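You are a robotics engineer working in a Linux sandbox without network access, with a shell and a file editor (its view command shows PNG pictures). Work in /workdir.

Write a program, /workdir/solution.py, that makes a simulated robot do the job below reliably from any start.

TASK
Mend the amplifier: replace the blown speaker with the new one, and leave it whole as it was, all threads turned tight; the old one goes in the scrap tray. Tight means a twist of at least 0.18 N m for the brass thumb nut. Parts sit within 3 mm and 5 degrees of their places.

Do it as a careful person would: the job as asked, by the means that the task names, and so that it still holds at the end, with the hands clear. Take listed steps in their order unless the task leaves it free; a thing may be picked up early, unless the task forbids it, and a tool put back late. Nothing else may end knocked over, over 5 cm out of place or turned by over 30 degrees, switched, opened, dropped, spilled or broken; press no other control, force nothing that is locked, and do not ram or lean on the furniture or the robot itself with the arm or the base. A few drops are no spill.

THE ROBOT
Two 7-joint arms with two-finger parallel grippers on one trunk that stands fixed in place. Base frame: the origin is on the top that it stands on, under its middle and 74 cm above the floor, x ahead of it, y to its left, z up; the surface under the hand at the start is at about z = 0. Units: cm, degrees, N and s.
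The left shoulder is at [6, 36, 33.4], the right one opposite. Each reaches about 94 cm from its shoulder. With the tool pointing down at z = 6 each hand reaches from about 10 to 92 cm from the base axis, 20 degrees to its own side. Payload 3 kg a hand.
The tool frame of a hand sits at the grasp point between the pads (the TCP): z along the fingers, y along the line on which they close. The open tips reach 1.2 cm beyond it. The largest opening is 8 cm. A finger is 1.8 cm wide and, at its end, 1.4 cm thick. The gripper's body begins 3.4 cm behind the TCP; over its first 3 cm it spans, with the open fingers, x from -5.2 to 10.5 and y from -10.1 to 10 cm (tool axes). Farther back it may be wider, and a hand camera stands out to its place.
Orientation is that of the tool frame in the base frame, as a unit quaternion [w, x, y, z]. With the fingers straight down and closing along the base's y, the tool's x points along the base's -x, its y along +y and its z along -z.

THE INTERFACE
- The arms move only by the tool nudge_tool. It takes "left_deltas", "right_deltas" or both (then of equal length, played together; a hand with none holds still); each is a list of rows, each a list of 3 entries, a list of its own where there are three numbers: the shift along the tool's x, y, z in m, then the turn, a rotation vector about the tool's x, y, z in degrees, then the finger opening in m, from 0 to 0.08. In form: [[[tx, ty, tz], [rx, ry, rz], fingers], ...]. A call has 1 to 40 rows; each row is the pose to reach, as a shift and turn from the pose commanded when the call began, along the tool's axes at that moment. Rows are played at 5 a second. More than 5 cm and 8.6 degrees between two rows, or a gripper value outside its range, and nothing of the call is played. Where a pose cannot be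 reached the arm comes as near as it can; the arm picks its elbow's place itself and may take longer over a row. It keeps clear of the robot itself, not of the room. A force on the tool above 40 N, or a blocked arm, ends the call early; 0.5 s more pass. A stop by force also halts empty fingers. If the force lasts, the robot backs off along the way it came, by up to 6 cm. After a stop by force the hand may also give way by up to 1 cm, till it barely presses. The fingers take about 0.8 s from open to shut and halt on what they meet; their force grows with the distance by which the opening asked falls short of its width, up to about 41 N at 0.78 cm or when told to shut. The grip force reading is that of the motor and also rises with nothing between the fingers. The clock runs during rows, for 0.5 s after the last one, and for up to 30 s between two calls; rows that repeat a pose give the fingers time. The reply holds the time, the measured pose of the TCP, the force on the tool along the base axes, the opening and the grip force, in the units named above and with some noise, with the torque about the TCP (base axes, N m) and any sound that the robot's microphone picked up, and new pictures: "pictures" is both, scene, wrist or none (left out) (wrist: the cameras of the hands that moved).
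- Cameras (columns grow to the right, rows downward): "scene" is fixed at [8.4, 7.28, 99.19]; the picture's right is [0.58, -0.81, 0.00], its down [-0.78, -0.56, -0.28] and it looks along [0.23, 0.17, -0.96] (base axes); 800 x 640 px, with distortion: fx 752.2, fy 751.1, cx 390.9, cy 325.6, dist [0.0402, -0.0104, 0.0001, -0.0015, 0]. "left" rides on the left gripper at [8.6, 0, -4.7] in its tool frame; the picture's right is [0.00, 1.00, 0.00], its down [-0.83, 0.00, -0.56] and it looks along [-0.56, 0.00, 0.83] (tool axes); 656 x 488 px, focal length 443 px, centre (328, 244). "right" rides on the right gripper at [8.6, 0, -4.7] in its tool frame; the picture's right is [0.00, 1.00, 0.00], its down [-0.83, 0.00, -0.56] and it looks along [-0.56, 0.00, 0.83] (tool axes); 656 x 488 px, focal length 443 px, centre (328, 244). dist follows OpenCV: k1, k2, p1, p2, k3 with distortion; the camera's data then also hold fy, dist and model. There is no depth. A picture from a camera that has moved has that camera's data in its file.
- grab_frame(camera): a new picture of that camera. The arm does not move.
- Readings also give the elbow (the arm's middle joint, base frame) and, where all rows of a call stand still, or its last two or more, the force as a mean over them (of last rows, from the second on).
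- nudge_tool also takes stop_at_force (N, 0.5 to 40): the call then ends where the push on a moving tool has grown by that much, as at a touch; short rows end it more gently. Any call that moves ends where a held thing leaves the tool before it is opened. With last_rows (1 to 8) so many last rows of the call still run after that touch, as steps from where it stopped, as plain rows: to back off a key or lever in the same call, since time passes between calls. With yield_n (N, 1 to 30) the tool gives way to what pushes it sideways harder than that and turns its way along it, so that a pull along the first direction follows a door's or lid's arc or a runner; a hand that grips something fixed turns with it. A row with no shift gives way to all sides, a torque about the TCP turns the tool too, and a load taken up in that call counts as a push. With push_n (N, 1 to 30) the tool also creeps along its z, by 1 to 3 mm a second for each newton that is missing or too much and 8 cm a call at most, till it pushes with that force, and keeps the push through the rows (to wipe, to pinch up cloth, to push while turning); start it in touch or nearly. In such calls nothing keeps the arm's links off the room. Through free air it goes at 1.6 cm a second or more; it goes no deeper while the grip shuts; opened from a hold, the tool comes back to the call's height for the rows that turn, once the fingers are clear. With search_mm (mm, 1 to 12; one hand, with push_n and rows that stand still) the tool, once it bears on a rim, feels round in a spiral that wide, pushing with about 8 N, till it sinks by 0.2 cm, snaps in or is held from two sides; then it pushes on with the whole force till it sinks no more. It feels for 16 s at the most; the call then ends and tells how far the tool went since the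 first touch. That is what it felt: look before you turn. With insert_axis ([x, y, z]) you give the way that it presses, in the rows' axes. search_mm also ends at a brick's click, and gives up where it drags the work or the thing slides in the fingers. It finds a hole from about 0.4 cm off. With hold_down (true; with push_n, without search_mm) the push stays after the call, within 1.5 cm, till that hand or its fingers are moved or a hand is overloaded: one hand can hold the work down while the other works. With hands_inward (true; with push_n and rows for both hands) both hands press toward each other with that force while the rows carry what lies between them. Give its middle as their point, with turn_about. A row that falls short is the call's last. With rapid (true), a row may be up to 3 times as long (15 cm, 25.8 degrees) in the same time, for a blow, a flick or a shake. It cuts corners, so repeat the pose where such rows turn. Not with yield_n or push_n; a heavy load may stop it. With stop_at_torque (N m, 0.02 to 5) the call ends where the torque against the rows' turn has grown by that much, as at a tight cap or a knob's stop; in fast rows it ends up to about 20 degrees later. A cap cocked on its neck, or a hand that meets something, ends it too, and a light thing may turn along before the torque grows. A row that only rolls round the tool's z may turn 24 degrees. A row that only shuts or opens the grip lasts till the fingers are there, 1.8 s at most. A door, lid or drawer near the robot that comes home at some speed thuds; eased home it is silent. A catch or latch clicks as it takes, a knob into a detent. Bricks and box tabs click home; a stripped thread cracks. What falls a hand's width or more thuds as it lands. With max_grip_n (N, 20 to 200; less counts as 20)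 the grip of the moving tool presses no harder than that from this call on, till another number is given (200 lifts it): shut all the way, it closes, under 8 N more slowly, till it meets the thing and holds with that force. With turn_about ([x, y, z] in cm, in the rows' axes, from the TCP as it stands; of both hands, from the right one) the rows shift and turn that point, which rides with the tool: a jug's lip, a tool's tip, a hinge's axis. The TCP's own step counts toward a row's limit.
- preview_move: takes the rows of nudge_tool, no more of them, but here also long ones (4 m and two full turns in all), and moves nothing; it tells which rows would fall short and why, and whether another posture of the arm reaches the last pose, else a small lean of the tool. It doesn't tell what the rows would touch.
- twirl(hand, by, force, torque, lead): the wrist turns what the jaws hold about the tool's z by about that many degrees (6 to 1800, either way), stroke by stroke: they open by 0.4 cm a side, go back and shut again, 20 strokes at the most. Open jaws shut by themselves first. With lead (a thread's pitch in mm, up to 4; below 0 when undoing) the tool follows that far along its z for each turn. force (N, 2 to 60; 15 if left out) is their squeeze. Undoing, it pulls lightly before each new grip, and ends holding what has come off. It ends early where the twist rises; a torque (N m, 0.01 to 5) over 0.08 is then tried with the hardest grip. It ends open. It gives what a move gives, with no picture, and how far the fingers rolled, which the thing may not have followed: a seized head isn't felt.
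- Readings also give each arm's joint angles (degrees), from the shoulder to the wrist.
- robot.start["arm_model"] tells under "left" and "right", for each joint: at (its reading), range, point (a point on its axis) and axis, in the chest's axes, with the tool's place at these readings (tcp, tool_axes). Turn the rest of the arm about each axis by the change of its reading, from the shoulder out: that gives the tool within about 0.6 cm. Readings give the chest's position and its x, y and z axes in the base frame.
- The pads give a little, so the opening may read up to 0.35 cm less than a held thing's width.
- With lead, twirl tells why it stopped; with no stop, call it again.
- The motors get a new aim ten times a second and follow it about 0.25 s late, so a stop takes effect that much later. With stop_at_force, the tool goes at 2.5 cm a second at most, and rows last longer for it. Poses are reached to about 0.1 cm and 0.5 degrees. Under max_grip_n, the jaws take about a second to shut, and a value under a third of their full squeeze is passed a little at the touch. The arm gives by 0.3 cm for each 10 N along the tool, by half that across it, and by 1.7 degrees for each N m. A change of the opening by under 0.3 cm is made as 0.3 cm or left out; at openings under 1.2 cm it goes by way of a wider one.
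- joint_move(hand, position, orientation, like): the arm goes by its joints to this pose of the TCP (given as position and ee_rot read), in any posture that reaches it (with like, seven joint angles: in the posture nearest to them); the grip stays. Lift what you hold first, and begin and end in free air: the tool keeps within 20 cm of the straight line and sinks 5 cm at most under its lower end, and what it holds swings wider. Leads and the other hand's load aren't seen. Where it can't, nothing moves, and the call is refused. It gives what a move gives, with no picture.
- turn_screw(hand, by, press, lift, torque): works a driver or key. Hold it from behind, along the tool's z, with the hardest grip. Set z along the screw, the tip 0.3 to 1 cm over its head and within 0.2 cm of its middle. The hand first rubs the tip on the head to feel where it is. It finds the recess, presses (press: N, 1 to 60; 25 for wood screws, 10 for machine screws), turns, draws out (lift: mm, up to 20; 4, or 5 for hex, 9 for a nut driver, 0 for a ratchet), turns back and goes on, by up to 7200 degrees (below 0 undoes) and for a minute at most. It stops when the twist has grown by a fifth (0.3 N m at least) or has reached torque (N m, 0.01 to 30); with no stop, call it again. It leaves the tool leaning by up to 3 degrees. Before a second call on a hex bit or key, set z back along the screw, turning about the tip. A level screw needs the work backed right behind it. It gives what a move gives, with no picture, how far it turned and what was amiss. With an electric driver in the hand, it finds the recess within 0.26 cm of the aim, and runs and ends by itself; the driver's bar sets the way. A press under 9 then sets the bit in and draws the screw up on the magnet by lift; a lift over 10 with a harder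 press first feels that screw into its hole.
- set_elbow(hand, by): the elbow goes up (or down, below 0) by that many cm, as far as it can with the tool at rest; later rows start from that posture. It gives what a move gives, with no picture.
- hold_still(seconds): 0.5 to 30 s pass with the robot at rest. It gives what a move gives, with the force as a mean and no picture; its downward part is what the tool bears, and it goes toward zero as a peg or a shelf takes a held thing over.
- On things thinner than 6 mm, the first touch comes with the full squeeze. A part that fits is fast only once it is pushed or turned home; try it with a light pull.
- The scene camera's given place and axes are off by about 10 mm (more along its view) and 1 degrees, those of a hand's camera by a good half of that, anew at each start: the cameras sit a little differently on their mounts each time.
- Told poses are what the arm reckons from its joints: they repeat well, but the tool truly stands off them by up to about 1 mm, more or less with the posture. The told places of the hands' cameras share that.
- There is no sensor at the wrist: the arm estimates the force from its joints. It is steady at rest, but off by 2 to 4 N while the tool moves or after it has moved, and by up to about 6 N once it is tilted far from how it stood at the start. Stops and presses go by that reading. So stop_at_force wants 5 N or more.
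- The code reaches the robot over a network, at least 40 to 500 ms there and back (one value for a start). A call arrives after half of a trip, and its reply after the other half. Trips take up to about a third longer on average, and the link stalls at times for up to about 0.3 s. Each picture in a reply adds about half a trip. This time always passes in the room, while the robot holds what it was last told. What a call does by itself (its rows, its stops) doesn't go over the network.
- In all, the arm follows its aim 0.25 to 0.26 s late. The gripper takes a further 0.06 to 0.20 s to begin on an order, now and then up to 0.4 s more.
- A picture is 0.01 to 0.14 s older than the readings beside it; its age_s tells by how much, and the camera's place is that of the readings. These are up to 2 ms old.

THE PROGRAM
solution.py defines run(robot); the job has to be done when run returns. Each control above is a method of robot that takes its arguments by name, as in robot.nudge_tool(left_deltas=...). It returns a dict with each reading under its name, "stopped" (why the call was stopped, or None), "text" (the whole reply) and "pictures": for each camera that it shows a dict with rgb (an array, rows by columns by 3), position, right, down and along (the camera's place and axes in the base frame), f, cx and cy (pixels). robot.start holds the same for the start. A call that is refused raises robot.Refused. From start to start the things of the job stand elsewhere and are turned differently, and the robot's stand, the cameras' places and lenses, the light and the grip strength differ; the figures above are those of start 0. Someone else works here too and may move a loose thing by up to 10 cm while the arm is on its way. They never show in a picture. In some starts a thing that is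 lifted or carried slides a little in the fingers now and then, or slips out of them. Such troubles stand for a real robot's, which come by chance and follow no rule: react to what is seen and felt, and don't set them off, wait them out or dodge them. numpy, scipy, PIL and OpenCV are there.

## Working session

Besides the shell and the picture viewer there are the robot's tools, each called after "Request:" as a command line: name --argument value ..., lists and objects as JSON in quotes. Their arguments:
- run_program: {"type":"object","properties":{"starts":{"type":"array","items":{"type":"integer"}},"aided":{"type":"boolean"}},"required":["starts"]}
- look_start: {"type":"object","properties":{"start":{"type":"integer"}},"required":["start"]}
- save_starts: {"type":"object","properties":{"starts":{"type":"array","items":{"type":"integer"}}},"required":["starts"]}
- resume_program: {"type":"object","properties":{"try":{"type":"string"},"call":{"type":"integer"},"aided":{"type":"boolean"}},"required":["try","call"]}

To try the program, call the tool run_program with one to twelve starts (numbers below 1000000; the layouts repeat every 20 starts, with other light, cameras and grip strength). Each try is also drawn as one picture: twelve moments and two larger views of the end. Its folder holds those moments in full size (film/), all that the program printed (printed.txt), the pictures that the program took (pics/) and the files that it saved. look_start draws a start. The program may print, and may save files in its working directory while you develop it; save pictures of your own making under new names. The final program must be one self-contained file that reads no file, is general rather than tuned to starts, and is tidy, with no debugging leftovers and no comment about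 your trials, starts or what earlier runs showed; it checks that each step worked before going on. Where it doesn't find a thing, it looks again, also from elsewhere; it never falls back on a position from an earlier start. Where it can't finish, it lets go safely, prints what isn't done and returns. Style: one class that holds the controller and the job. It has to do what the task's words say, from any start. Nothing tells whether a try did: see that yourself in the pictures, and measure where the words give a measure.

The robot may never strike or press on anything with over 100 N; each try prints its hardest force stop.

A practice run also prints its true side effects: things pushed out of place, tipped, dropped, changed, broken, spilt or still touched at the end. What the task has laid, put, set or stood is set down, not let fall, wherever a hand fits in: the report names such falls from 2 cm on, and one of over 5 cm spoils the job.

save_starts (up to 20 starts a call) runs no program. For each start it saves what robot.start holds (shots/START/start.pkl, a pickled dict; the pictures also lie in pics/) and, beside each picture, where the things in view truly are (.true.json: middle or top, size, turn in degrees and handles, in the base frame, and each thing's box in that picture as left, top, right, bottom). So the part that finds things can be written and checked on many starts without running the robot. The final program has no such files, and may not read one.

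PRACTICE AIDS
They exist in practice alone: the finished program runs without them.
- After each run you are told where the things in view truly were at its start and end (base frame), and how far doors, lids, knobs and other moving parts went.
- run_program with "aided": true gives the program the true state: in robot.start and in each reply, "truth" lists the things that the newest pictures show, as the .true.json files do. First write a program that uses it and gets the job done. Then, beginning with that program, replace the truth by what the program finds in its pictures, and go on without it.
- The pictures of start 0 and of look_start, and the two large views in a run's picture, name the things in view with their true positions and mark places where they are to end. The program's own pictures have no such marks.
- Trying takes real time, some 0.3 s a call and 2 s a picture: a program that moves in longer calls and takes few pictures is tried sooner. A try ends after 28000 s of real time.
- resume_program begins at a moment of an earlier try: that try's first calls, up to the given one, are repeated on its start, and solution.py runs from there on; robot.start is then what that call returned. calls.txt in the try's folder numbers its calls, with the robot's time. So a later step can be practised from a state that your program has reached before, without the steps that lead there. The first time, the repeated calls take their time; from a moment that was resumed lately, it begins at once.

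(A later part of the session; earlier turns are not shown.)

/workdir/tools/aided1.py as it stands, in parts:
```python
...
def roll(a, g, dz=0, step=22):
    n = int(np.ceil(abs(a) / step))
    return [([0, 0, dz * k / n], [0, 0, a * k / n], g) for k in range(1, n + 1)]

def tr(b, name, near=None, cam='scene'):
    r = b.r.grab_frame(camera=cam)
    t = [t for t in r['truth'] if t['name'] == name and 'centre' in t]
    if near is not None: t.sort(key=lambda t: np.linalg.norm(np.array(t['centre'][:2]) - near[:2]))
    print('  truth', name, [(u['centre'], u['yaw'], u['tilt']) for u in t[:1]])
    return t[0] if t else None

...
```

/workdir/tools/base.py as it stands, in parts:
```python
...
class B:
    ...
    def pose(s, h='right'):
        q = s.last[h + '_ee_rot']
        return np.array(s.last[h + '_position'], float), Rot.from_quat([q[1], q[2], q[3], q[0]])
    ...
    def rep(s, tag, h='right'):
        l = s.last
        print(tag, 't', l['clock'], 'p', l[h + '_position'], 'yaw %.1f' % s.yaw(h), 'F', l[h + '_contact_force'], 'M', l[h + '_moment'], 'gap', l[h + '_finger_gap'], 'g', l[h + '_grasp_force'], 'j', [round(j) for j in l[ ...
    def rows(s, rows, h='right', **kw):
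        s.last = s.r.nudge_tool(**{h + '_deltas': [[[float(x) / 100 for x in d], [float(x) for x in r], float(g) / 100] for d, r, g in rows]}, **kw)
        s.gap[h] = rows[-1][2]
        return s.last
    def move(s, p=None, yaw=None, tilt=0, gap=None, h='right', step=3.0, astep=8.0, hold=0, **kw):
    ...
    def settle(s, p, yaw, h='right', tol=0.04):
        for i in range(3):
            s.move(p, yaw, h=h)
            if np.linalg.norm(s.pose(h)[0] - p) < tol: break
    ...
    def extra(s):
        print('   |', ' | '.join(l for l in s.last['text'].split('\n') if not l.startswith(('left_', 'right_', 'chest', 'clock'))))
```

View /workdir/out/a.jpg

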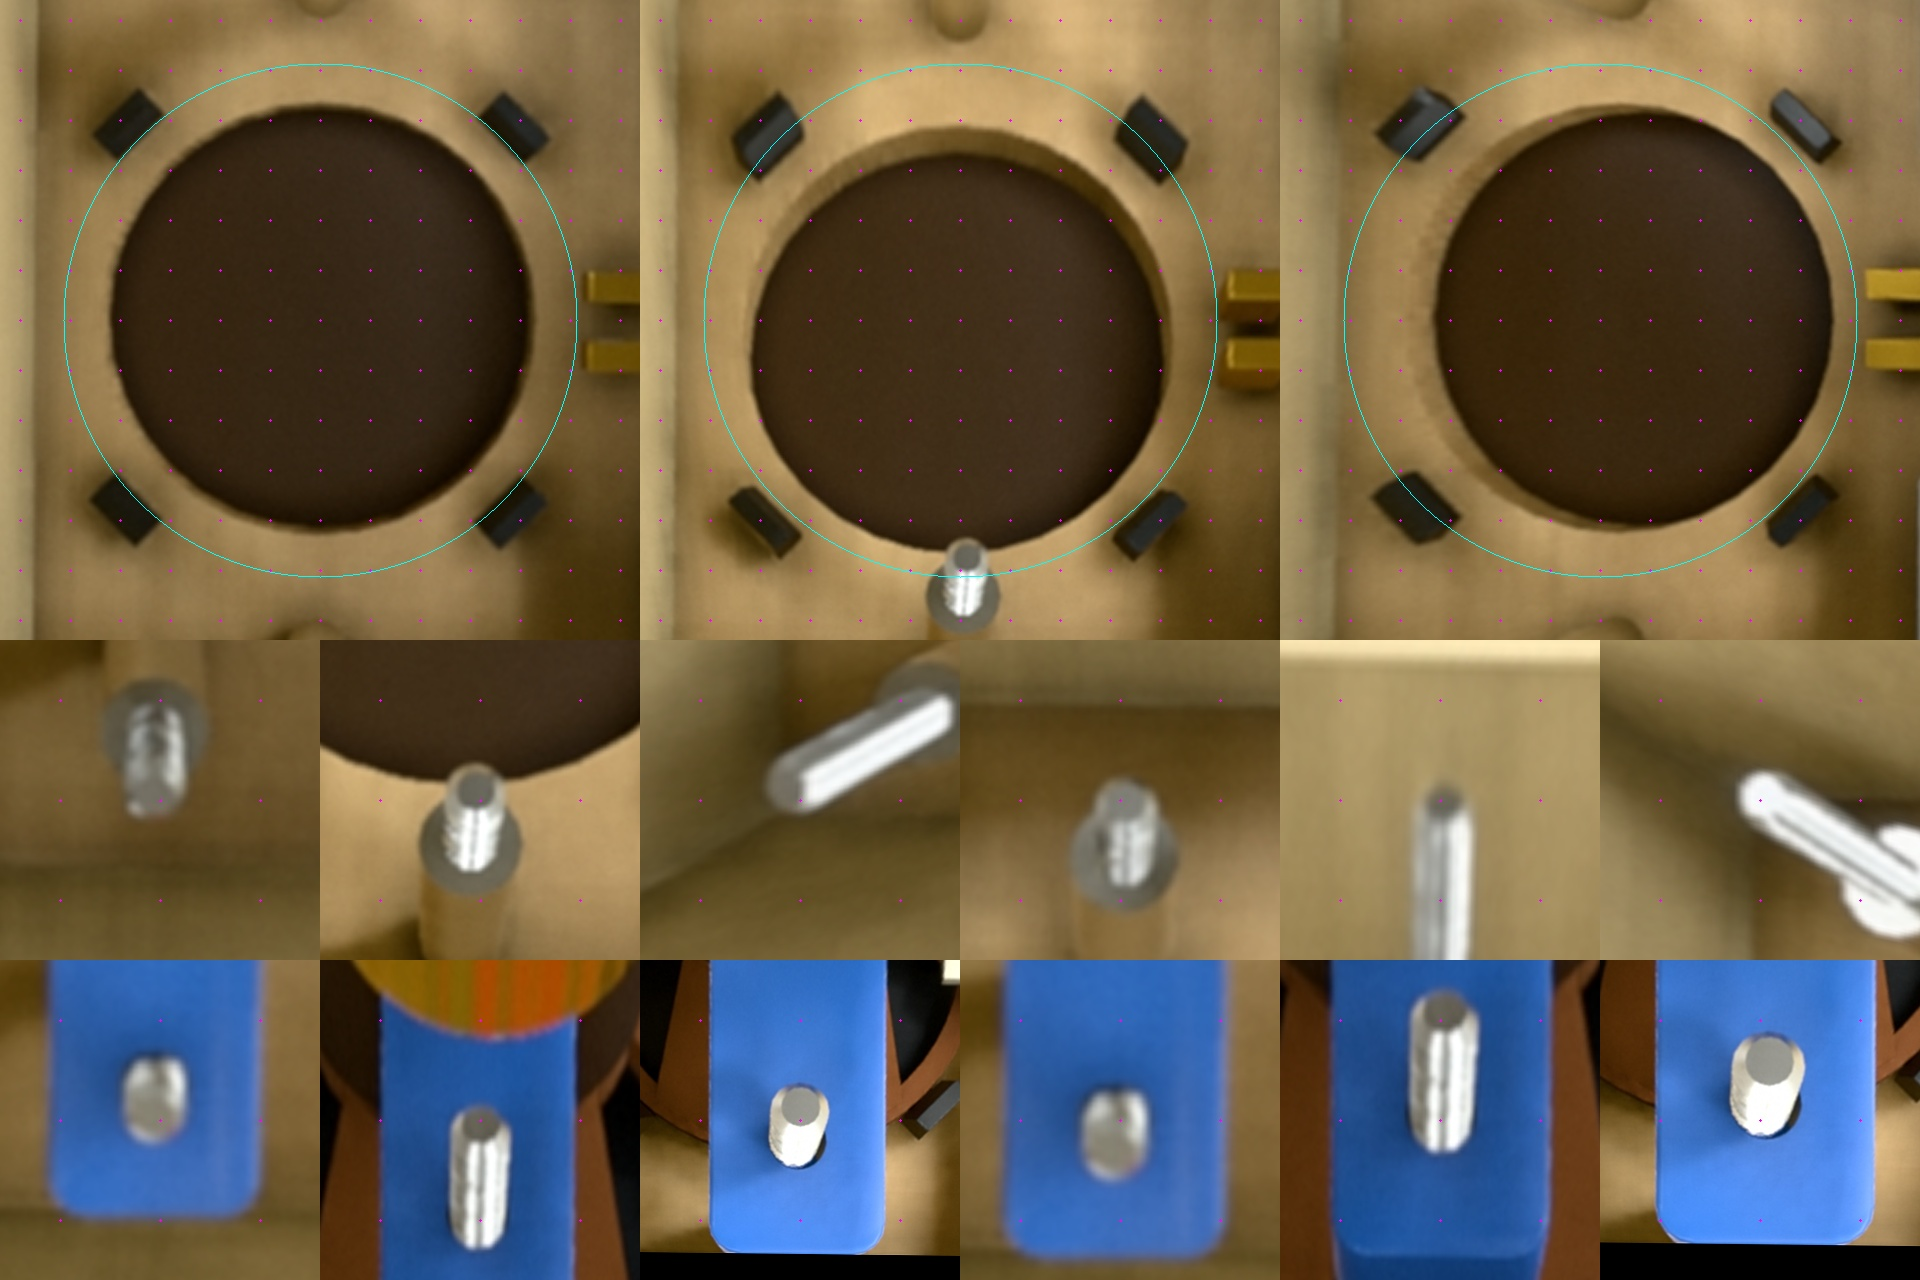

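```bash
cd /workdir; sed -n '58,72p;132,136p;152,156p' runs/007_start2/calls.txt | tr '\n' ';'; cat tools/base.py > solution.py; sed -n '1,14p' tools/aided1.py >> solution.py; cat >> solution.py <<'E'
def run(robot):
    b = B(robot); b.gap['right'] = 1.8
    b.rep('start')
    c = np.array([30.15, 12.1])
    for d in [(0, 0), (0.1, 0), (-0.1, 0), (0, 0.1), (0, -0.1), (0.18, 0), (0, 0.18), (-0.18, 0), (0, -0.18), (0.28, 0), (0, -0.28)]:
        t = c + d
        b.settle([*t, 10.8], 180); p0 = b.pose()[0]
        b.rows([([0, 0, 0.15 * k], Z, 1.8) for k in range(1, 7)] + [([0, 0, 0.9], Z, 1.8)]); p1 = b.pose()[0]; F1 = b.last['right_contact_force']
        b.rows(roll(120, 1.8, 0.04)); p2 = b.pose()[0]; F2 = b.last['right_contact_force']
        b.rows([([0, 0, -0.4], Z, 1.8)] * 2); p3 = b.pose()[0]; F3 = b.last['right_contact_force']
        print(d, 'above', p0, 'pressed', p1, F1, 'turned', p2, F2, 'pulled', p3, F3, b.last['stopped'])
        b.rows([([0, 0, 0.25], r, g) for _, r, g in roll(-185, 1.8)])
        b.move([*t, 10.8], stop_at_force=10); tr(b, N, c, 'right')
        if b.last['stopped']: b.rep('stuck'); break
    b.last = robot.set_elbow(hand='right', by=20); b.rep('elbow'); b.extra(); print(b.last['right_elbow'])
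E
```

```text
58 124.0 s nudge_tool;59 128.9 s nudge_tool;60 129.1 s grab_frame;61 129.4 s grab_frame;62 131.8 s nudge_tool;63 132.1 s grab_frame;64 133.5 s nudge_tool;65 135.8 s nudge_tool;66 136.8 s nudge_tool;67 138.2 s nudge_tool;68 138.3 s grab_frame;69 138.6 s grab_frame;70 140.1 s nudge_tool;71 143.6 s nudge_tool;72 143.8 s grab_frame;132 265.4 s grab_frame;133 267.7 s nudge_tool;134 267.9 s grab_frame;135 268.1 s grab_frame;136 270.5 s nudge_tool;152 293.3 s grab_frame;153 297.7 s nudge_tool;154 297.9 s grab_frame;155 298.2 s grab_frame;156 300.7 s nudge_tool;
```

Request:
resume_program --try "007_start2" --call 59 --aided true

```text
start 2: the program crashed; ended at 129 s after 0 calls; force stops 0; side effects: sp nut1 is still touched; picture: runs/008_start2/film.png
truly, at the start (base frame, cm): new speaker middle [33.7, 50.0, 3.4], turned -79.0 degrees; clamp bar middle [30.0, 19.0, 7.6], turned -90.0 degrees; brass thumb nut middle [30.0, 25.8, 8.6], turned -90.0 degrees; brass thumb nut middle [30.0, 12.2, 8.6], turned -90.0 degrees; blown speaker middle [30.4, 19.0, 4.6], turned -90.0 degrees; scrap tray top [37.0, -3.2, 1.3], turned -90.0 degrees; speaker change leaflet middle [60.4, 19.5, 13.3], turned -90.0 degrees; blue pedal lead middle [31.4, 65.3, 0.4]; scrap tray middle [37.0, -3.2, 2.0], turned -90.0 degrees; blue patch plug middle [20.5, 63.2, 0.7], turned -90.0 degrees; red pedal lead middle [31.4, 73.7, 0.4]; practice amplifier cabinet middle [32.6, 19.0, 4.9], turned -90.0 degrees; amplifier work board middle [32.0, 19.0, 0.5], turned -90.0 degrees; drum pad set volume knob middle [81.1, -7.0, 8.4], turned to 0.0 degrees (shut 0.0, open 270.0)
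truly, at the end (base frame, cm): new speaker middle [33.7, 50.0, 3.4], turned -79.0 degrees; clamp bar middle [29.9, 19.0, 7.6], turned -90.0 degrees; brass thumb nut middle [30.0, 25.8, 8.6], turned -90.0 degrees; brass thumb nut middle [29.9, 12.3, 11.2], turned 23.0 degrees; blown speaker middle [30.4, 19.0, 4.6], turned -90.0 degrees; practice amplifier cabinet middle [32.6, 19.0, 4.9], turned -90.0 degrees; amplifier work board middle [32.0, 19.0, 0.5], turned -90.0 degrees; scrap tray middle [37.0, -3.2, 2.0], turned -90.0 degrees; speaker change leaflet middle [60.4, 19.5, 13.3], turned -90.0 degrees; blue pedal lead middle [31.4, 65.3, 0.4]; blue patch plug middle [20.5, 63.2, 0.7], turned -90.0 degrees; blue patch plug middle [20.5, 67.4, 0.7], turned -90.0 degrees; red pedal lead middle [31.4, 73.7, 0.4]; yellow patch plug middle [20.5, -25.2, 0.7], turned -90.0 degrees; yellow pedal lead middle [31.4, -27.3, 0.4]
truly, parts that move: drum pad set volume knob turns from 0 (shut) to 270 (open) degrees: 0 at the start, 0 to 0 on the way, 0 at the end
Traceback (most recent call last):
  File "solution.py", line 80
    def run(robot):
    ^^^
IndentationError: expected an indented block after function definition on line 79
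```

```bash
cd /workdir; cut -c1-260 $(ls -d runs/* | tail -1)/printed.txt; cat tools/base.py > solution.py; sed -n '1,14p' tools/aided1.py >> solution.py; cat >> solution.py <<'E'
def run(robot):
    b = B(robot); b.gap['right'] = 1.0
    b.rep('start'); print(b.last['right_elbow'])
    b.last = robot.set_elbow(hand='right', by=20); b.rep('elbow'); b.extra(); print(b.last['right_elbow'])
    c = np.array([30.06, 18.98])
    for d in [(0, 0, 0), (0.1, 0, 0), (-0.1, 0, 0), (0, 0.1, 0), (0, -0.1, 0), (0.18, 0, 0), (0, 0.18, 0), (-0.18, 0, 0), (0, -0.18, 0), (0, 0, 1), (0, 0, -1.5), (0.28, 0, 0), (0, -0.28, 0)]:
        t = c + d[:2]
        b.settle([*t, 10.8], 90 + d[2]); p0 = b.pose()[0]
        b.move([*t, 8.3], 90 + d[2], step=0.15, stop_at_force=10); p1 = b.pose()[0]; F1 = b.last['right_contact_force']
        print(d, 'above', p0, 'pressed', p1, F1, (b.last['stopped'] or '')[:20]); tr(b, 'clamp bar', c, 'right')
        b.move([*b.pose()[0][:2], 10.8], step=0.5, stop_at_force=20)
        if b.last['stopped']: b.rep('stuck'); break
    tr(b, 'practice amplifier cabinet', c, 'right')
E
```

```text
Traceback (most recent call last):
  File "solution.py", line 80
    def run(robot):
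    ^^^
IndentationError: expected an indented block after function definition on line 79
```

Request:
resume_program --try "007_start2" --call 133 --aided true

```text
start 2: the program crashed; ended at 268 s after 0 calls; force stops 0; side effects: sp strap is still touched; picture: runs/009_start2/film.png
truly, at the start (base frame, cm): new speaker middle [33.7, 50.0, 3.4], turned -79.0 degrees; clamp bar middle [30.0, 19.0, 7.6], turned -90.0 degrees; brass thumb nut middle [30.0, 25.8, 8.6], turned -90.0 degrees; brass thumb nut middle [30.0, 12.2, 8.6], turned -90.0 degrees; blown speaker middle [30.4, 19.0, 4.6], turned -90.0 degrees; scrap tray top [37.0, -3.2, 1.3], turned -90.0 degrees; speaker change leaflet middle [60.4, 19.5, 13.3], turned -90.0 degrees; blue pedal lead middle [31.4, 65.3, 0.4]; scrap tray middle [37.0, -3.2, 2.0], turned -90.0 degrees; blue patch plug middle [20.5, 63.2, 0.7], turned -90.0 degrees; red pedal lead middle [31.4, 73.7, 0.4]; practice amplifier cabinet middle [32.6, 19.0, 4.9], turned -90.0 degrees; amplifier work board middle [32.0, 19.0, 0.5], turned -90.0 degrees; drum pad set volume knob middle [81.1, -7.0, 8.4], turned to 0.0 degrees (shut 0.0, open 270.0)
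truly, at the end (base frame, cm): new speaker middle [33.7, 50.0, 3.4], turned -79.0 degrees; clamp bar middle [29.9, 19.0, 11.0], turned -90.0 degrees; blown speaker middle [30.3, 19.0, 4.6], turned -90.0 degrees; scrap tray top [37.0, -3.2, 1.3], turned -90.0 degrees; practice amplifier cabinet middle [32.6, 19.0, 4.9], turned -90.0 degrees; amplifier work board middle [32.0, 19.0, 0.5], turned -90.0 degrees; scrap tray middle [37.0, -3.2, 2.0], turned -90.0 degrees; speaker change leaflet middle [60.4, 19.5, 13.3], turned -90.0 degrees; blue pedal lead middle [31.4, 65.3, 0.4]; blue patch plug middle [20.5, 63.2, 0.7], turned -90.0 degrees; blue patch plug middle [20.5, 67.4, 0.7], turned -90.0 degrees; red pedal lead middle [31.4, 73.7, 0.4]
truly, parts that move: drum pad set volume knob turns from 0 (shut) to 270 (open) degrees: 0 at the start, 0 to 0 on the way, 0 at the end
Traceback (most recent call last):
  File "solution.py", line 80
    def run(robot):
    ^^^
IndentationError: expected an indented block after function definition on line 79
```

```bash
cd /workdir; cut -c1-260 $(ls -d runs/* | tail -1)/printed.txt
```

```text
Traceback (most recent call last):
  File "solution.py", line 80
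    def run(robot):
    ^^^
IndentationError: expected an indented block after function definition on line 79
```

```bash
cd /workdir; ls; ls tools runs; cat tools/base.py; cat tools/aided1.py
```

```text
out
pics
runs
shots
solution.py
start0
tools
runs:
002_start0
003_start0
004_start0
005_start1
006_start1
007_start13
007_start2
008_start2
009_start2

tools:
aided1.py
base.py
dim1.py
dim2.py
dim3.py
mont.py
summ.py
vis.py
import numpy as np, cv2, pickle
from scipy.spatial.transform import Rotation as Rot

def down(yaw, tilt=0.0):
    return Rot.from_euler('z', yaw, degrees=True) * Rot.from_quat([0, 1, 0, 0]) * Rot.from_euler('y', tilt, degrees=True)
def wrap(a): return (a + 180) % 360 - 180

class B:
    def __init__(s, robot):
        s.r = robot; s.last = robot.start
        if 'right_position' not in s.last: s.last = robot.hold_still(seconds=0.5)
        s.gap = {h: min(8.0, s.last[h + '_finger_gap']) for h in ('left', 'right')}
    def pose(s, h='right'):
        q = s.last[h + '_ee_rot']
        return np.array(s.last[h + '_position'], float), Rot.from_quat([q[1], q[2], q[3], q[0]])
    def yaw(s, h='right'):
        p, R = s.pose(h); y = R.apply([0, 1, 0]); a = np.degrees(np.arctan2(-y[0], y[1]))
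        j7 = s.last[h + '_joint angles'][6]
        az = np.degrees(np.arctan2(p[1] - (36 if h == 'left' else -36), p[0] - 6))
        g = az + (j7 if h == 'left' else -j7)
        return g + wrap(a - g)
    def rep(s, tag, h='right'):
        l = s.last
        print(tag, 't', l['clock'], 'p', l[h + '_position'], 'yaw %.1f' % s.yaw(h), 'F', l[h + '_contact_force'], 'M', l[h + '_moment'], 'gap', l[h + '_finger_gap'], 'g', l[h + '_grasp_force'], 'j', [round(j) for j in l[h + '_joint angles']], 'stop', (l['stopped'] or '')[:70])
    def rows(s, rows, h='right', **kw):
        s.last = s.r.nudge_tool(**{h + '_deltas': [[[float(x) / 100 for x in d], [float(x) for x in r], float(g) / 100] for d, r, g in rows]}, **kw)
        s.gap[h] = rows[-1][2]
        return s.last
    def move(s, p=None, yaw=None, tilt=0, gap=None, h='right', step=3.0, astep=8.0, hold=0, **kw):
        if gap is not None: s.gap[h] = gap
        while True:
            p0, R0 = s.pose(h); y0 = s.yaw(h)
            if p is None: p = p0
            if yaw is None: yaw = y0
            p = np.array(p, float)
            e0 = (down(y0).inv() * R0).as_rotvec(degrees=True); e1 = np.array([0, tilt, 0.])
            n = max(1, int(np.ceil(max(np.linalg.norm(p - p0) / step, np.hypot(yaw - y0, np.linalg.norm(e1 - e0)) / astep))))
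            rows = []
            for k in range(1, n + 1):
                u = k / n; R = down(y0 + u * (yaw - y0)) * Rot.from_rotvec(e0 + u * (e1 - e0), degrees=True)
                rows.append((R0.inv().apply(u * (p - p0)), (R0.inv() * R).as_rotvec(degrees=True), s.gap[h]))
            rows += [rows[-1]] * hold
            s.rows(rows[:40], h, **kw)
            if n <= 40 or s.last['stopped']: return s.last
    def settle(s, p, yaw, h='right', tol=0.04):
        for i in range(3):
            s.move(p, yaw, h=h)
            if np.linalg.norm(s.pose(h)[0] - p) < tol: break
    def pic(s, name, cam='right'):
        r = s.r.grab_frame(camera=cam)
        hh = cam if cam != 'scene' else 'right'
        p = dict(r['pictures'][cam]); p['tcp'] = s.last[hh + '_position']; p['q'] = s.last[hh + '_ee_rot']; p['truth'] = r.get('truth'); p['gap'] = s.last[hh + '_finger_gap']
        pickle.dump(p, open(f'v_{name}.pkl', 'wb'))
        cv2.imwrite(f'v_{name}.png', p['rgb'][..., ::-1])
        return r
    def look(s, target, dist, yaw, tilt, h='right'):
        R = down(yaw, tilt)
        along = R.apply([-0.5627, 0, 0.8267]); cam = np.array(target, float) - dist * along
        return s.move(cam - R.apply([8.6, 0, -4.7]), yaw, tilt, h=h)
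    def truth(s, name, cam='right'):
        r = s.r.grab_frame(camera=cam)
        t = [(t['centre'], t['yaw'], t['tilt']) for t in r['truth'] if t['name'] == name and 'centre' in t]
        print('  truth', name, t); return t
    def extra(s):
        print('   |', ' | '.join(l for l in s.last['text'].split('\n') if not l.startswith(('left_', 'right_', 'chest', 'clock'))))

Z = [0, 0, 0]; N = 'brass thumb nut'
def roll(a, g, dz=0, step=22):
    n = int(np.ceil(abs(a) / step))
    return [([0, 0, dz * k / n], [0, 0, a * k / n], g) for k in range(1, n + 1)]

def tr(b, name, near=None, cam='scene'):
    r = b.r.grab_frame(camera=cam)
    t = [t for t in r['truth'] if t['name'] == name and 'centre' in t]
    if near is not None: t.sort(key=lambda t: np.linalg.norm(np.array(t['centre'][:2]) - near[:2]))
    print('  truth', name, [(u['centre'], u['yaw'], u['tilt']) for u in t[:1]])
    return t[0] if t else None

def undo(b, x, y, tag):
    b.move([x, y, 14], -20, gap=3.4); b.pic(tag + '_above')
    z = 9.4
    b.settle([x, y, z], -20); b.pic(tag + '_at')
    for i in range(14):
        b.rows([(Z, Z, 1.8)] + roll(-270, 1.8, -0.075)); z0 = b.pose()[0][2]
        b.rows([([0, 0, -0.3], Z, 1.8)] * 2)
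        if b.pose()[0][2] - z0 > 0.18: break
        z += 0.075
        b.rows([([0, 0, 0.3], Z, 1.8), ([0, 0, 0.3], Z, 3.4)] + [([0, 0, 0.3], r, g) for d, r, g in roll(270, 3.4)])
        b.move([x, y, z], -20)
    b.rep('off %d' % i); b.pic(tag + '_off')
    b.move([x, y, 12]); b.move([x, y, 12], 90); b.pic(tag + '_held'); tr(b, N, np.array([x, y]), 'right')

def run(robot):
    b = B(robot)
    p, R = b.pose('right')
    b.move([p[0], p[1], 38]); 
    b.move([30, 62, 36], h='left')
    b.move([40, -25, 38]); b.pic('scene0', 'scene')
    b.look([32, 19, 1], 48, 0, 34); b.rep('over'); b.pic('r_over')
    b.look([32, 19, 9], 26, 0, 34); b.rep('c0'); b.pic('r_c0')
    b.look([32, 19, 9], 26, 0, 0); b.rep('c1'); b.pic('r_c1')
    b.look([32, 19, 9], 28, 90, 10); b.rep('c2'); b.pic('r_c2')
    b.look([32, 19, 9], 26, 180, 20); b.rep('c3'); b.pic('r_c3')
    b.look([32, 19, 9], 28, 250, 10); b.rep('c4'); b.pic('r_c4')
    park = [(20, -8), (20, 2)]
    for k, y in enumerate((12.2, 25.8)):
        undo(b, 30, y, 'n%d' % k)
        b.move([*park[k], 12], 90); tr(b, N, np.array(park[k]), 'right')
        b.move([*park[k], 3.2], 90)
        b.move([*park[k], 2.0], 90, step=0.2, stop_at_force=6); b.rep('nut down')
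        b.rows([(Z, Z, 3.6)]); b.move([*park[k], 7], 90); b.pic('n%d_park' % k); tr(b, N, np.array(park[k]), 'right')
        b.move([*park[k], 14], 90)
    b.look([30, 19, 8], 22, 0, 34); b.pic('bar_top')
    b.move([30, 19, 14], 90, gap=3.6); b.pic('bar_above')
    b.settle([30, 19, 8.45], 90); b.rows([(Z, Z, 1.0)]); b.rep('bar grip'); b.pic('bar_grip')
    b.move([30, 19, 12], 90, step=0.5, stop_at_force=10); b.rep('bar up'); b.pic('bar_held'); tr(b, 'clamp bar', cam='right')
    b.move([25, -3, 12], 90); b.move([25, -3, 3.2], 90); tr(b, 'clamp bar', cam='right')
    b.move([25, -3, 1.9], 90, step=0.2, stop_at_force=6); b.rep('bar down')
    b.rows([(Z, Z, 3.4)]); b.move([25, -3, 14], 90); b.pic('bar_park'); tr(b, 'clamp bar', cam='right')
    b.look([24, -3, 1], 25, 0, 20); b.pic('park_top')
    b.look([30, 19, 8], 22, 0, 34); b.pic('old_top')
    b.move([30, 19, 14], 90, gap=7); b.pic('old_above')
    b.move([30, 19, 6.6], 90, stop_at_force=8); b.rows([(Z, Z, 0)]); b.rep('old grip'); b.pic('old_grip')
    b.move([30, 19, 15.5], 90, step=1, stop_at_force=15); b.rep('old up'); b.pic('old_held'); tr(b, 'blown speaker', cam='right')
    b.move([37, -3.2, 15.5], 90); b.move([37, -3.2, 7], 90); tr(b, 'blown speaker', cam='right')
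    b.move([37, -3.2, 5], 90, step=0.2, stop_at_force=6); b.rep('old down')
    b.rows([(Z, Z, 7)]); b.move([37, -3.2, 16], 90); b.pic('old_tray'); tr(b, 'blown speaker', cam='right')
    b.look([30, 19, 6], 22, 0, 34); b.pic('empty_top')
    b.look([30, 19, 6], 20, 0, 0); b.pic('empty_obl')
    b.look([30, 19, 6], 20, 90, 0); b.pic('empty_obl90')
    b.look([30, 19, 6], 20, 180, 0); b.pic('empty_obl180')
    b.move([35, -20, 30], 0); b.pic('scene1', 'scene')
```

```bash
cd /workdir; cat tools/vis.py; cat solution.py | tail -80
```

```text
import numpy as np, cv2, pickle
from types import SimpleNamespace as NS
from scipy.spatial.transform import Rotation as Rot
from scipy.optimize import least_squares
from scipy.ndimage import map_coordinates

def load(f):
    p = pickle.load(open(f, 'rb'))
    R = np.array([p['right'], p['down'], p['along']], float).T
    u, _, vt = np.linalg.svd(R); R = u @ vt
    img = cv2.GaussianBlur(p['rgb'].astype(np.float32), (0, 0), 0.7)
    return NS(rgb=p['rgb'], img=img, R=R, p=np.array(p['position'], float), f=p['f'], cx=p['cx'], cy=p['cy'], raw=p, name=f)
def cam(v, m):
    return v.p + v.R @ m[:3], v.R @ Rot.from_rotvec(m[3:6], degrees=True).as_matrix()
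def proj(v, P, m):
    p, R = cam(v, m); c = (np.asarray(P, float) - p) @ R
    return c[..., :2] / c[..., 2:] * v.f + [v.cx, v.cy]
def back(v, uv, z, m):
    p, R = cam(v, m); d = R @ np.array([(uv[0] - v.cx) / v.f, (uv[1] - v.cy) / v.f, 1]); return p + d * (z - p[2]) / d[2]
def circle(c, r, n=48):
    a = np.arange(n) * 2 * np.pi / n; N = np.c_[np.cos(a), np.sin(a), 0 * a]; return np.array(c) + r * N, N
def rect(c, hx, hy, n=24, m=0.5):
    P = []; N = []
    for s in (-1, 1):
        for t in np.linspace(-hy + m, hy - m, n): P.append([s * hx, t, 0]); N.append([s, 0, 0])
        for t in np.linspace(-hx + m, hx - m, n): P.append([t, s * hy, 0]); N.append([0, s, 0])
    return np.array(P) + c, np.array(N, float)
def hits(v, P, N, m, w, reach):
    uv = proj(v, P, m); T = np.cross([0, 0, 1], N)
    t = proj(v, P + 0.01 * T, m) - uv; t /= np.linalg.norm(t, axis=1)[:, None]
    n = np.c_[-t[:, 1], t[:, 0]]; n *= np.sign(((proj(v, P + 0.01 * N, m) - uv) * n).sum(1))[:, None]
    s = np.arange(-reach - 1, reach + 1.01, 0.5)
    prof = 0
    for k in (-1.5, 0, 1.5):
        q = (uv[:, None] + s[None, :, None] * n[:, None] + k * t[:, None] - 0.5).astype(np.float32)
        prof = prof + cv2.remap(v.img, q[..., 0], q[..., 1], cv2.INTER_LINEAR, borderMode=cv2.BORDER_REPLICATE) / 3
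    g = prof[:, 2:] - prof[:, :-2]; s = s[1:-1]
    g = np.linalg.norm(g, axis=2) / 1.7 if w is None else g @ np.array(w, float)
    k = np.argmax(g[:, 1:-1], 1) + 1; i = np.arange(len(P))
    a, b, c = g[i, k - 1], g[i, k], g[i, k + 1]
    ok = (b > 3) & (b >= a) & (b >= c) & (uv[:, 0] > 3) & (uv[:, 0] < 653) & (uv[:, 1] > 3) & (uv[:, 1] < 485)
    off = s[k] + 0.25 * (a - c) / np.minimum(a - 2 * b + c, -1e-6)
    return uv + off[:, None] * n, n, ok
def solve(items, x0, reaches, prior=None, verbose=False):
    """items: (view, fn(x)->(P,N), fn(x)->mount, colour weights)"""
    x = np.array(x0, float)
    for reach in reaches:
        H = [hits(v, *fp(x), fm(x), w, reach) for v, fp, fm, w in items]
        def parts(x): return [((proj(v, fp(x)[0], fm(x)) - h) * n).sum(1)[ok] for (v, fp, fm, w), (h, n, ok) in zip(items, H)]
        sc = max(0.5, reach / 5)
        def res(x):
            r = np.concatenate(parts(x)); r = np.sign(r) * sc * np.sqrt(np.log1p((r / sc) ** 2))
            return r if prior is None else np.r_[r, prior(x)]
        x = least_squares(res, x, max_nfev=12).x
    if verbose:
        print('  med |res|', [(round(float(np.median(np.abs(r))), 2), len(r)) if len(r) else None for r in parts(x)])
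    return x
def draw(v, sets, m, box=None, sc=2):
    im = cv2.resize(v.rgb, None, fx=sc, fy=sc, interpolation=cv2.INTER_CUBIC)
    for P in sets:
        for u in proj(v, P, m) * sc - 0.5:
            if abs(u).max() < 1e4: cv2.circle(im, (int(u[0] * 16), int(u[1] * 16)), 16, (255, 0, 255), -1, cv2.LINE_AA, 4)
    if box: im = im[box[1] * sc:box[3] * sc, box[0] * sc:box[2] * sc]
    return im
    def pose(s, h='right'):
        q = s.last[h + '_ee_rot']
        return np.array(s.last[h + '_position'], float), Rot.from_quat([q[1], q[2], q[3], q[0]])
    def yaw(s, h='right'):
        p, R = s.pose(h); y = R.apply([0, 1, 0]); a = np.degrees(np.arctan2(-y[0], y[1]))
        j7 = s.last[h + '_joint angles'][6]
        az = np.degrees(np.arctan2(p[1] - (36 if h == 'left' else -36), p[0] - 6))
        g = az + (j7 if h == 'left' else -j7)
        return g + wrap(a - g)
    def rep(s, tag, h='right'):
        l = s.last
        print(tag, 't', l['clock'], 'p', l[h + '_position'], 'yaw %.1f' % s.yaw(h), 'F', l[h + '_contact_force'], 'M', l[h + '_moment'], 'gap', l[h + '_finger_gap'], 'g', l[h + '_grasp_force'], 'j', [round(j) for j in l[h + '_joint angles']], 'stop', (l['stopped'] or '')[:70])
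    def rows(s, rows, h='right', **kw):
        s.last = s.r.nudge_tool(**{h + '_deltas': [[[float(x) / 100 for x in d], [float(x) for x in r], float(g) / 100] for d, r, g in rows]}, **kw)
        s.gap[h] = rows[-1][2]
        return s.last
    def move(s, p=None, yaw=None, tilt=0, gap=None, h='right', step=3.0, astep=8.0, hold=0, **kw):
        if gap is not None: s.gap[h] = gap
        while True:
            p0, R0 = s.pose(h); y0 = s.yaw(h)
            if p is None: p = p0
            if yaw is None: yaw = y0
            p = np.array(p, float)
            e0 = (down(y0).inv() * R0).as_rotvec(degrees=True); e1 = np.array([0, tilt, 0.])
            n = max(1, int(np.ceil(max(np.linalg.norm(p - p0) / step, np.hypot(yaw - y0, np.linalg.norm(e1 - e0)) / astep))))
            rows = []
            for k in range(1, n + 1):
                u = k / n; R = down(y0 + u * (yaw - y0)) * Rot.from_rotvec(e0 + u * (e1 - e0), degrees=True)
                rows.append((R0.inv().apply(u * (p - p0)), (R0.inv() * R).as_rotvec(degrees=True), s.gap[h]))
            rows += [rows[-1]] * hold
            s.rows(rows[:40], h, **kw)
            if n <= 40 or s.last['stopped']: return s.last
    def settle(s, p, yaw, h='right', tol=0.04):
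        for i in range(3):
            s.move(p, yaw, h=h)
            if np.linalg.norm(s.pose(h)[0] - p) < tol: break
    def pic(s, name, cam='right'):
        r = s.r.grab_frame(camera=cam)
        hh = cam if cam != 'scene' else 'right'
        p = dict(r['pictures'][cam]); p['tcp'] = s.last[hh + '_position']; p['q'] = s.last[hh + '_ee_rot']; p['truth'] = r.get('truth'); p['gap'] = s.last[hh + '_finger_gap']
        pickle.dump(p, open(f'v_{name}.pkl', 'wb'))
        cv2.imwrite(f'v_{name}.png', p['rgb'][..., ::-1])
        return r
    def look(s, target, dist, yaw, tilt, h='right'):
        R = down(yaw, tilt)
        along = R.apply([-0.5627, 0, 0.8267]); cam = np.array(target, float) - dist * along
        return s.move(cam - R.apply([8.6, 0, -4.7]), yaw, tilt, h=h)
    def truth(s, name, cam='right'):
        r = s.r.grab_frame(camera=cam)
        t = [(t['centre'], t['yaw'], t['tilt']) for t in r['truth'] if t['name'] == name and 'centre' in t]
        print('  truth', name, t); return t
    def extra(s):
        print('   |', ' | '.join(l for l in s.last['text'].split('\n') if not l.startswith(('left_', 'right_', 'chest', 'clock'))))

Z = [0, 0, 0]; N = 'brass thumb nut'
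def roll(a, g, dz=0, step=22):
    n = int(np.ceil(abs(a) / step))
    return [([0, 0, dz * k / n], [0, 0, a * k / n], g) for k in range(1, n + 1)]

def tr(b, name, near=None, cam='scene'):
    r = b.r.grab_frame(camera=cam)
    t = [t for t in r['truth'] if t['name'] == name and 'centre' in t]
    if near is not None: t.sort(key=lambda t: np.linalg.norm(np.array(t['centre'][:2]) - near[:2]))
    print('  truth', name, [(u['centre'], u['yaw'], u['tilt']) for u in t[:1]])
    return t[0] if t else None

def undo(b, x, y, tag):
def run(robot):
    b = B(robot); b.gap['right'] = 1.0
    b.rep('start'); print(b.last['right_elbow'])
    b.last = robot.set_elbow(hand='right', by=20); b.rep('elbow'); b.extra(); print(b.last['right_elbow'])
    c = np.array([30.06, 18.98])
    for d in [(0, 0, 0), (0.1, 0, 0), (-0.1, 0, 0), (0, 0.1, 0), (0, -0.1, 0), (0.18, 0, 0), (0, 0.18, 0), (-0.18, 0, 0), (0, -0.18, 0), (0, 0, 1), (0, 0, -1.5), (0.28, 0, 0), (0, -0.28, 0)]:
        t = c + d[:2]
        b.settle([*t, 10.8], 90 + d[2]); p0 = b.pose()[0]
        b.move([*t, 8.3], 90 + d[2], step=0.15, stop_at_force=10); p1 = b.pose()[0]; F1 = b.last['right_contact_force']
        print(d, 'above', p0, 'pressed', p1, F1, (b.last['stopped'] or '')[:20]); tr(b, 'clamp bar', c, 'right')
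        b.move([*b.pose()[0][:2], 10.8], step=0.5, stop_at_force=20)
        if b.last['stopped']: b.rep('stuck'); break
    tr(b, 'practice amplifier cabinet', c, 'right')
```

```bash
cd /workdir; grep -v '^def undo(b, x, y, tag):$' solution.py > s.tmp && mv s.tmp solution.py && python -c "import ast;ast.parse(open('solution.py').read())"; sed -n 125,140p runs/007_start2/calls.txt | cut -c1-160
```

```text
125 257.5 s grab_frame
126 260.9 s nudge_tool
127 261.1 s grab_frame
128 262.3 s nudge_tool
129 263.2 s nudge_tool
130 264.2 s nudge_tool
131 265.3 s nudge_tool
132 265.4 s grab_frame
133 267.7 s nudge_tool
134 267.9 s grab_frame
135 268.1 s grab_frame
136 270.5 s nudge_tool
137 272.0 s nudge_tool
138 272.2 s grab_frame
139 274.5 s nudge_tool
140 275.6 s nudge_tool
```

Request:
resume_program --try "007_start2" --call 133 --aided true

```text
start 2: the program ran to its end; ended at 373 s after 77 calls; force stops 0; side effects: sp strap is still touched; picture: runs/010_start2/film.png
truly, at the start (base frame, cm): new speaker middle [33.7, 50.0, 3.4], turned -79.0 degrees; clamp bar middle [30.0, 19.0, 7.6], turned -90.0 degrees; brass thumb nut middle [30.0, 25.8, 8.6], turned -90.0 degrees; brass thumb nut middle [30.0, 12.2, 8.6], turned -90.0 degrees; blown speaker middle [30.4, 19.0, 4.6], turned -90.0 degrees; scrap tray top [37.0, -3.2, 1.3], turned -90.0 degrees; speaker change leaflet middle [60.4, 19.5, 13.3], turned -90.0 degrees; blue pedal lead middle [31.4, 65.3, 0.4]; scrap tray middle [37.0, -3.2, 2.0], turned -90.0 degrees; blue patch plug middle [20.5, 63.2, 0.7], turned -90.0 degrees; red pedal lead middle [31.4, 73.7, 0.4]; practice amplifier cabinet middle [32.6, 19.0, 4.9], turned -90.0 degrees; amplifier work board middle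 [32.0, 19.0, 0.5], turned -90.0 degrees; drum pad set volume knob middle [81.1, -7.0, 8.4], turned to 0.0 degrees (shut 0.0, open 270.0)
truly, at the end (base frame, cm): new speaker middle [33.7, 50.0, 3.4], turned -79.0 degrees; clamp bar middle [30.0, 18.7, 10.0], turned -90.0 degrees; blown speaker middle [30.4, 18.9, 4.6], turned -90.0 degrees; practice amplifier cabinet middle [32.6, 18.9, 4.9], turned -90.0 degrees; amplifier work board middle [32.0, 19.0, 0.5], turned -90.0 degrees; scrap tray middle [37.0, -3.2, 2.0], turned -90.0 degrees; speaker change leaflet middle [60.4, 19.5, 13.3], turned -90.0 degrees; blue pedal lead middle [31.4, 65.3, 0.4]; blue patch plug middle [20.5, 63.2, 0.7], turned -90.0 degrees; blue patch plug middle [20.5, 67.4, 0.7], turned -90.0 degrees; red pedal lead middle [31.4, 73.7, 0.4]
truly, parts that move: drum pad set volume knob turns from 0 (shut) to 270 (open) degrees: 0 at the start, 0 to 0 on the way, 0 at the end
start t 267.7 p [29.98, 19.04, 11.95] yaw 90.0 F [-1.4, 0.4, -0.9] M [-0.08, -0.14, -0.09] gap 2.13 g 41.4 j [-67, -39, 131, 114, 41, 46, -50] stop 
[2.29, -11.5, 54.69]
elbow t 269.1 p [30.03, 19.03, 11.98] yaw 90.0 F [0.2, 1.1, -0.7] M [-0.11, -0.01, -0.07] gap 2.13 g 42.3 j [-89, -29, 154, 116, 20, 40, -37] stop 
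   | right hand out of reach, approached as far as the arm can: row 1
[9.0, -14.1, 57.41]
(0, 0, 0) above [30.09 18.88 10.68] pressed [30.05 19.06  8.49] [-3.2, -2.3, 11.7] 
  truth clamp bar [([30.0, 19.1, 7.6], -90.0, 0)]
(0.1, 0, 0) above [30.16 18.96 10.82] pressed [30.09 19.07  8.51] [-5.7, 0.7, 4.4] 
  truth clamp bar [([30.0, 19.1, 7.6], -90.0, 0)]
(-0.1, 0, 0) above [29.96 18.95 10.74] pressed [29.99 19.04  8.51] [-2.0, -1.2, 6.1] 
  truth clamp bar [([29.9, 19.1, 7.6], -90.0, 0)]
(0, 0.1, 0) above [30.02 19.05 10.84] pressed [30.05 19.1   8.48] [-1.9, -1.8, 5.8] 
  truth clamp bar [([30.0, 19.1, 7.6], -90.0, 0)]
(0, -0.1, 0) above [30.03 18.9  10.81] pressed [30.08 19.    8.49] [-0.7, 0.0, 0.1] stopped in row 17 (r
  truth clamp bar [([30.0, 19.0, 7.6], -90.0, 0)]
(0.18, 0, 0) above [30.25 18.97 10.75] pressed [30.28 19.02 10.31] [0.0, -1.5, -0.2] stopped in row 7 (ri
  truth clamp bar [([30.2, 19.0, 9.4], -90.0, 0)]
(0, 0.18, 0) above [30.09 19.08 10.76] pressed [30.1  19.1   8.49] [-1.5, -4.6, 4.0] 
  truth clamp bar [([30.0, 19.1, 7.6], -90.0, 0)]
(-0.18, 0, 0) above [29.91 18.96 10.79] pressed [29.92 19.01  8.46] [3.1, 2.0, 3.4] 
  truth clamp bar [([29.8, 19.0, 7.6], -90.0, 0)]
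(0, -0.18, 0) above [30.05 18.73 10.83] pressed [30.09 18.92  8.45] [0.0, 4.4, 4.5] 
  truth clamp bar [([30.0, 18.9, 7.6], -90.0, 0)]
(0, 0, 1) above [30.16 19.   10.81] pressed [30.08 19.05  9.35] [0.7, 0.9, -0.1] stopped in row 15 (r
  truth clamp bar [([30.0, 19.0, 8.5], -89.0, 7)]
(0, 0, -1.5) above [30.01 19.02 10.81] pressed [30.03 18.87  8.43] [-6.7, 1.0, 5.0] 
  truth clamp bar [([30.0, 18.9, 7.6], -91.0, 2)]
(0.28, 0, 0) above [30.26 18.95 10.77] pressed [30.29 19.01  9.96] [-0.2, 1.7, -0.4] stopped in row 10 (r
  truth clamp bar [([30.2, 19.0, 9.1], -89.0, 3)]
(0, -0.28, 0) above [30.05 18.69 10.78] pressed [30.07 18.67 10.24] [0.3, 1.8, 1.3] stopped in row 8 (ri
  truth clamp bar [([30.0, 18.7, 9.4], -90.0, 0)]
  truth practice amplifier cabinet [([32.6, 18.9, 4.9], -90.0, 0)]
```

```bash
cd /workdir; (cat tools/base.py; sed -n '1,13p' tools/aided1.py; cat <<'EOF'
def run(robot):
    b = B(robot); b.gap['right'] = 1.8
    b.rep('start'); print(b.last['right_elbow'])
    c = np.array([30.12, 12.12])
    for d in [(0, 0), (0.1, 0), (-0.1, 0), (0, 0.1), (0, -0.1), (0.18, 0), (0, 0.18), (-0.18, 0), (0, -0.18), (0.28, 0), (0, -0.28)]:
        t = c + d
        b.settle([*t, 10.8], 180); p0 = b.pose()[0]
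        b.rows([([0, 0, 0.15 * k], Z, 1.8) for k in range(1, 7)] + [([0, 0, 0.9], Z, 1.8)] * 2); p1 = b.pose()[0]; F1 = b.last['right_contact_force']
        b.rows(roll(120, 1.8, 0.03)); p2 = b.pose()[0]; F2 = b.last['right_contact_force']
        b.rows([([0, 0, -0.4], Z, 1.8)] * 3); p3 = b.pose()[0]; F3 = b.last['right_contact_force']
        print(d, 'above', p0, 'pressed', p1, F1, 'turned', p2, F2, 'pulled', p3, F3, b.last['right_finger_gap']); tr(b, N, c, 'right')
        b.move([*p2], None)
        b.rows(roll(-185, 1.8, -0.05))
        b.move([*b.pose()[0][:2], 10.8], step=0.3, stop_at_force=20)
        if b.last['stopped']: b.rep('stuck'); break
    tr(b, 'practice amplifier cabinet', c, 'right')
EOF
) > solution.py; python -c "import ast;ast.parse(open('solution.py').read())"
```

```text
(no output)
```

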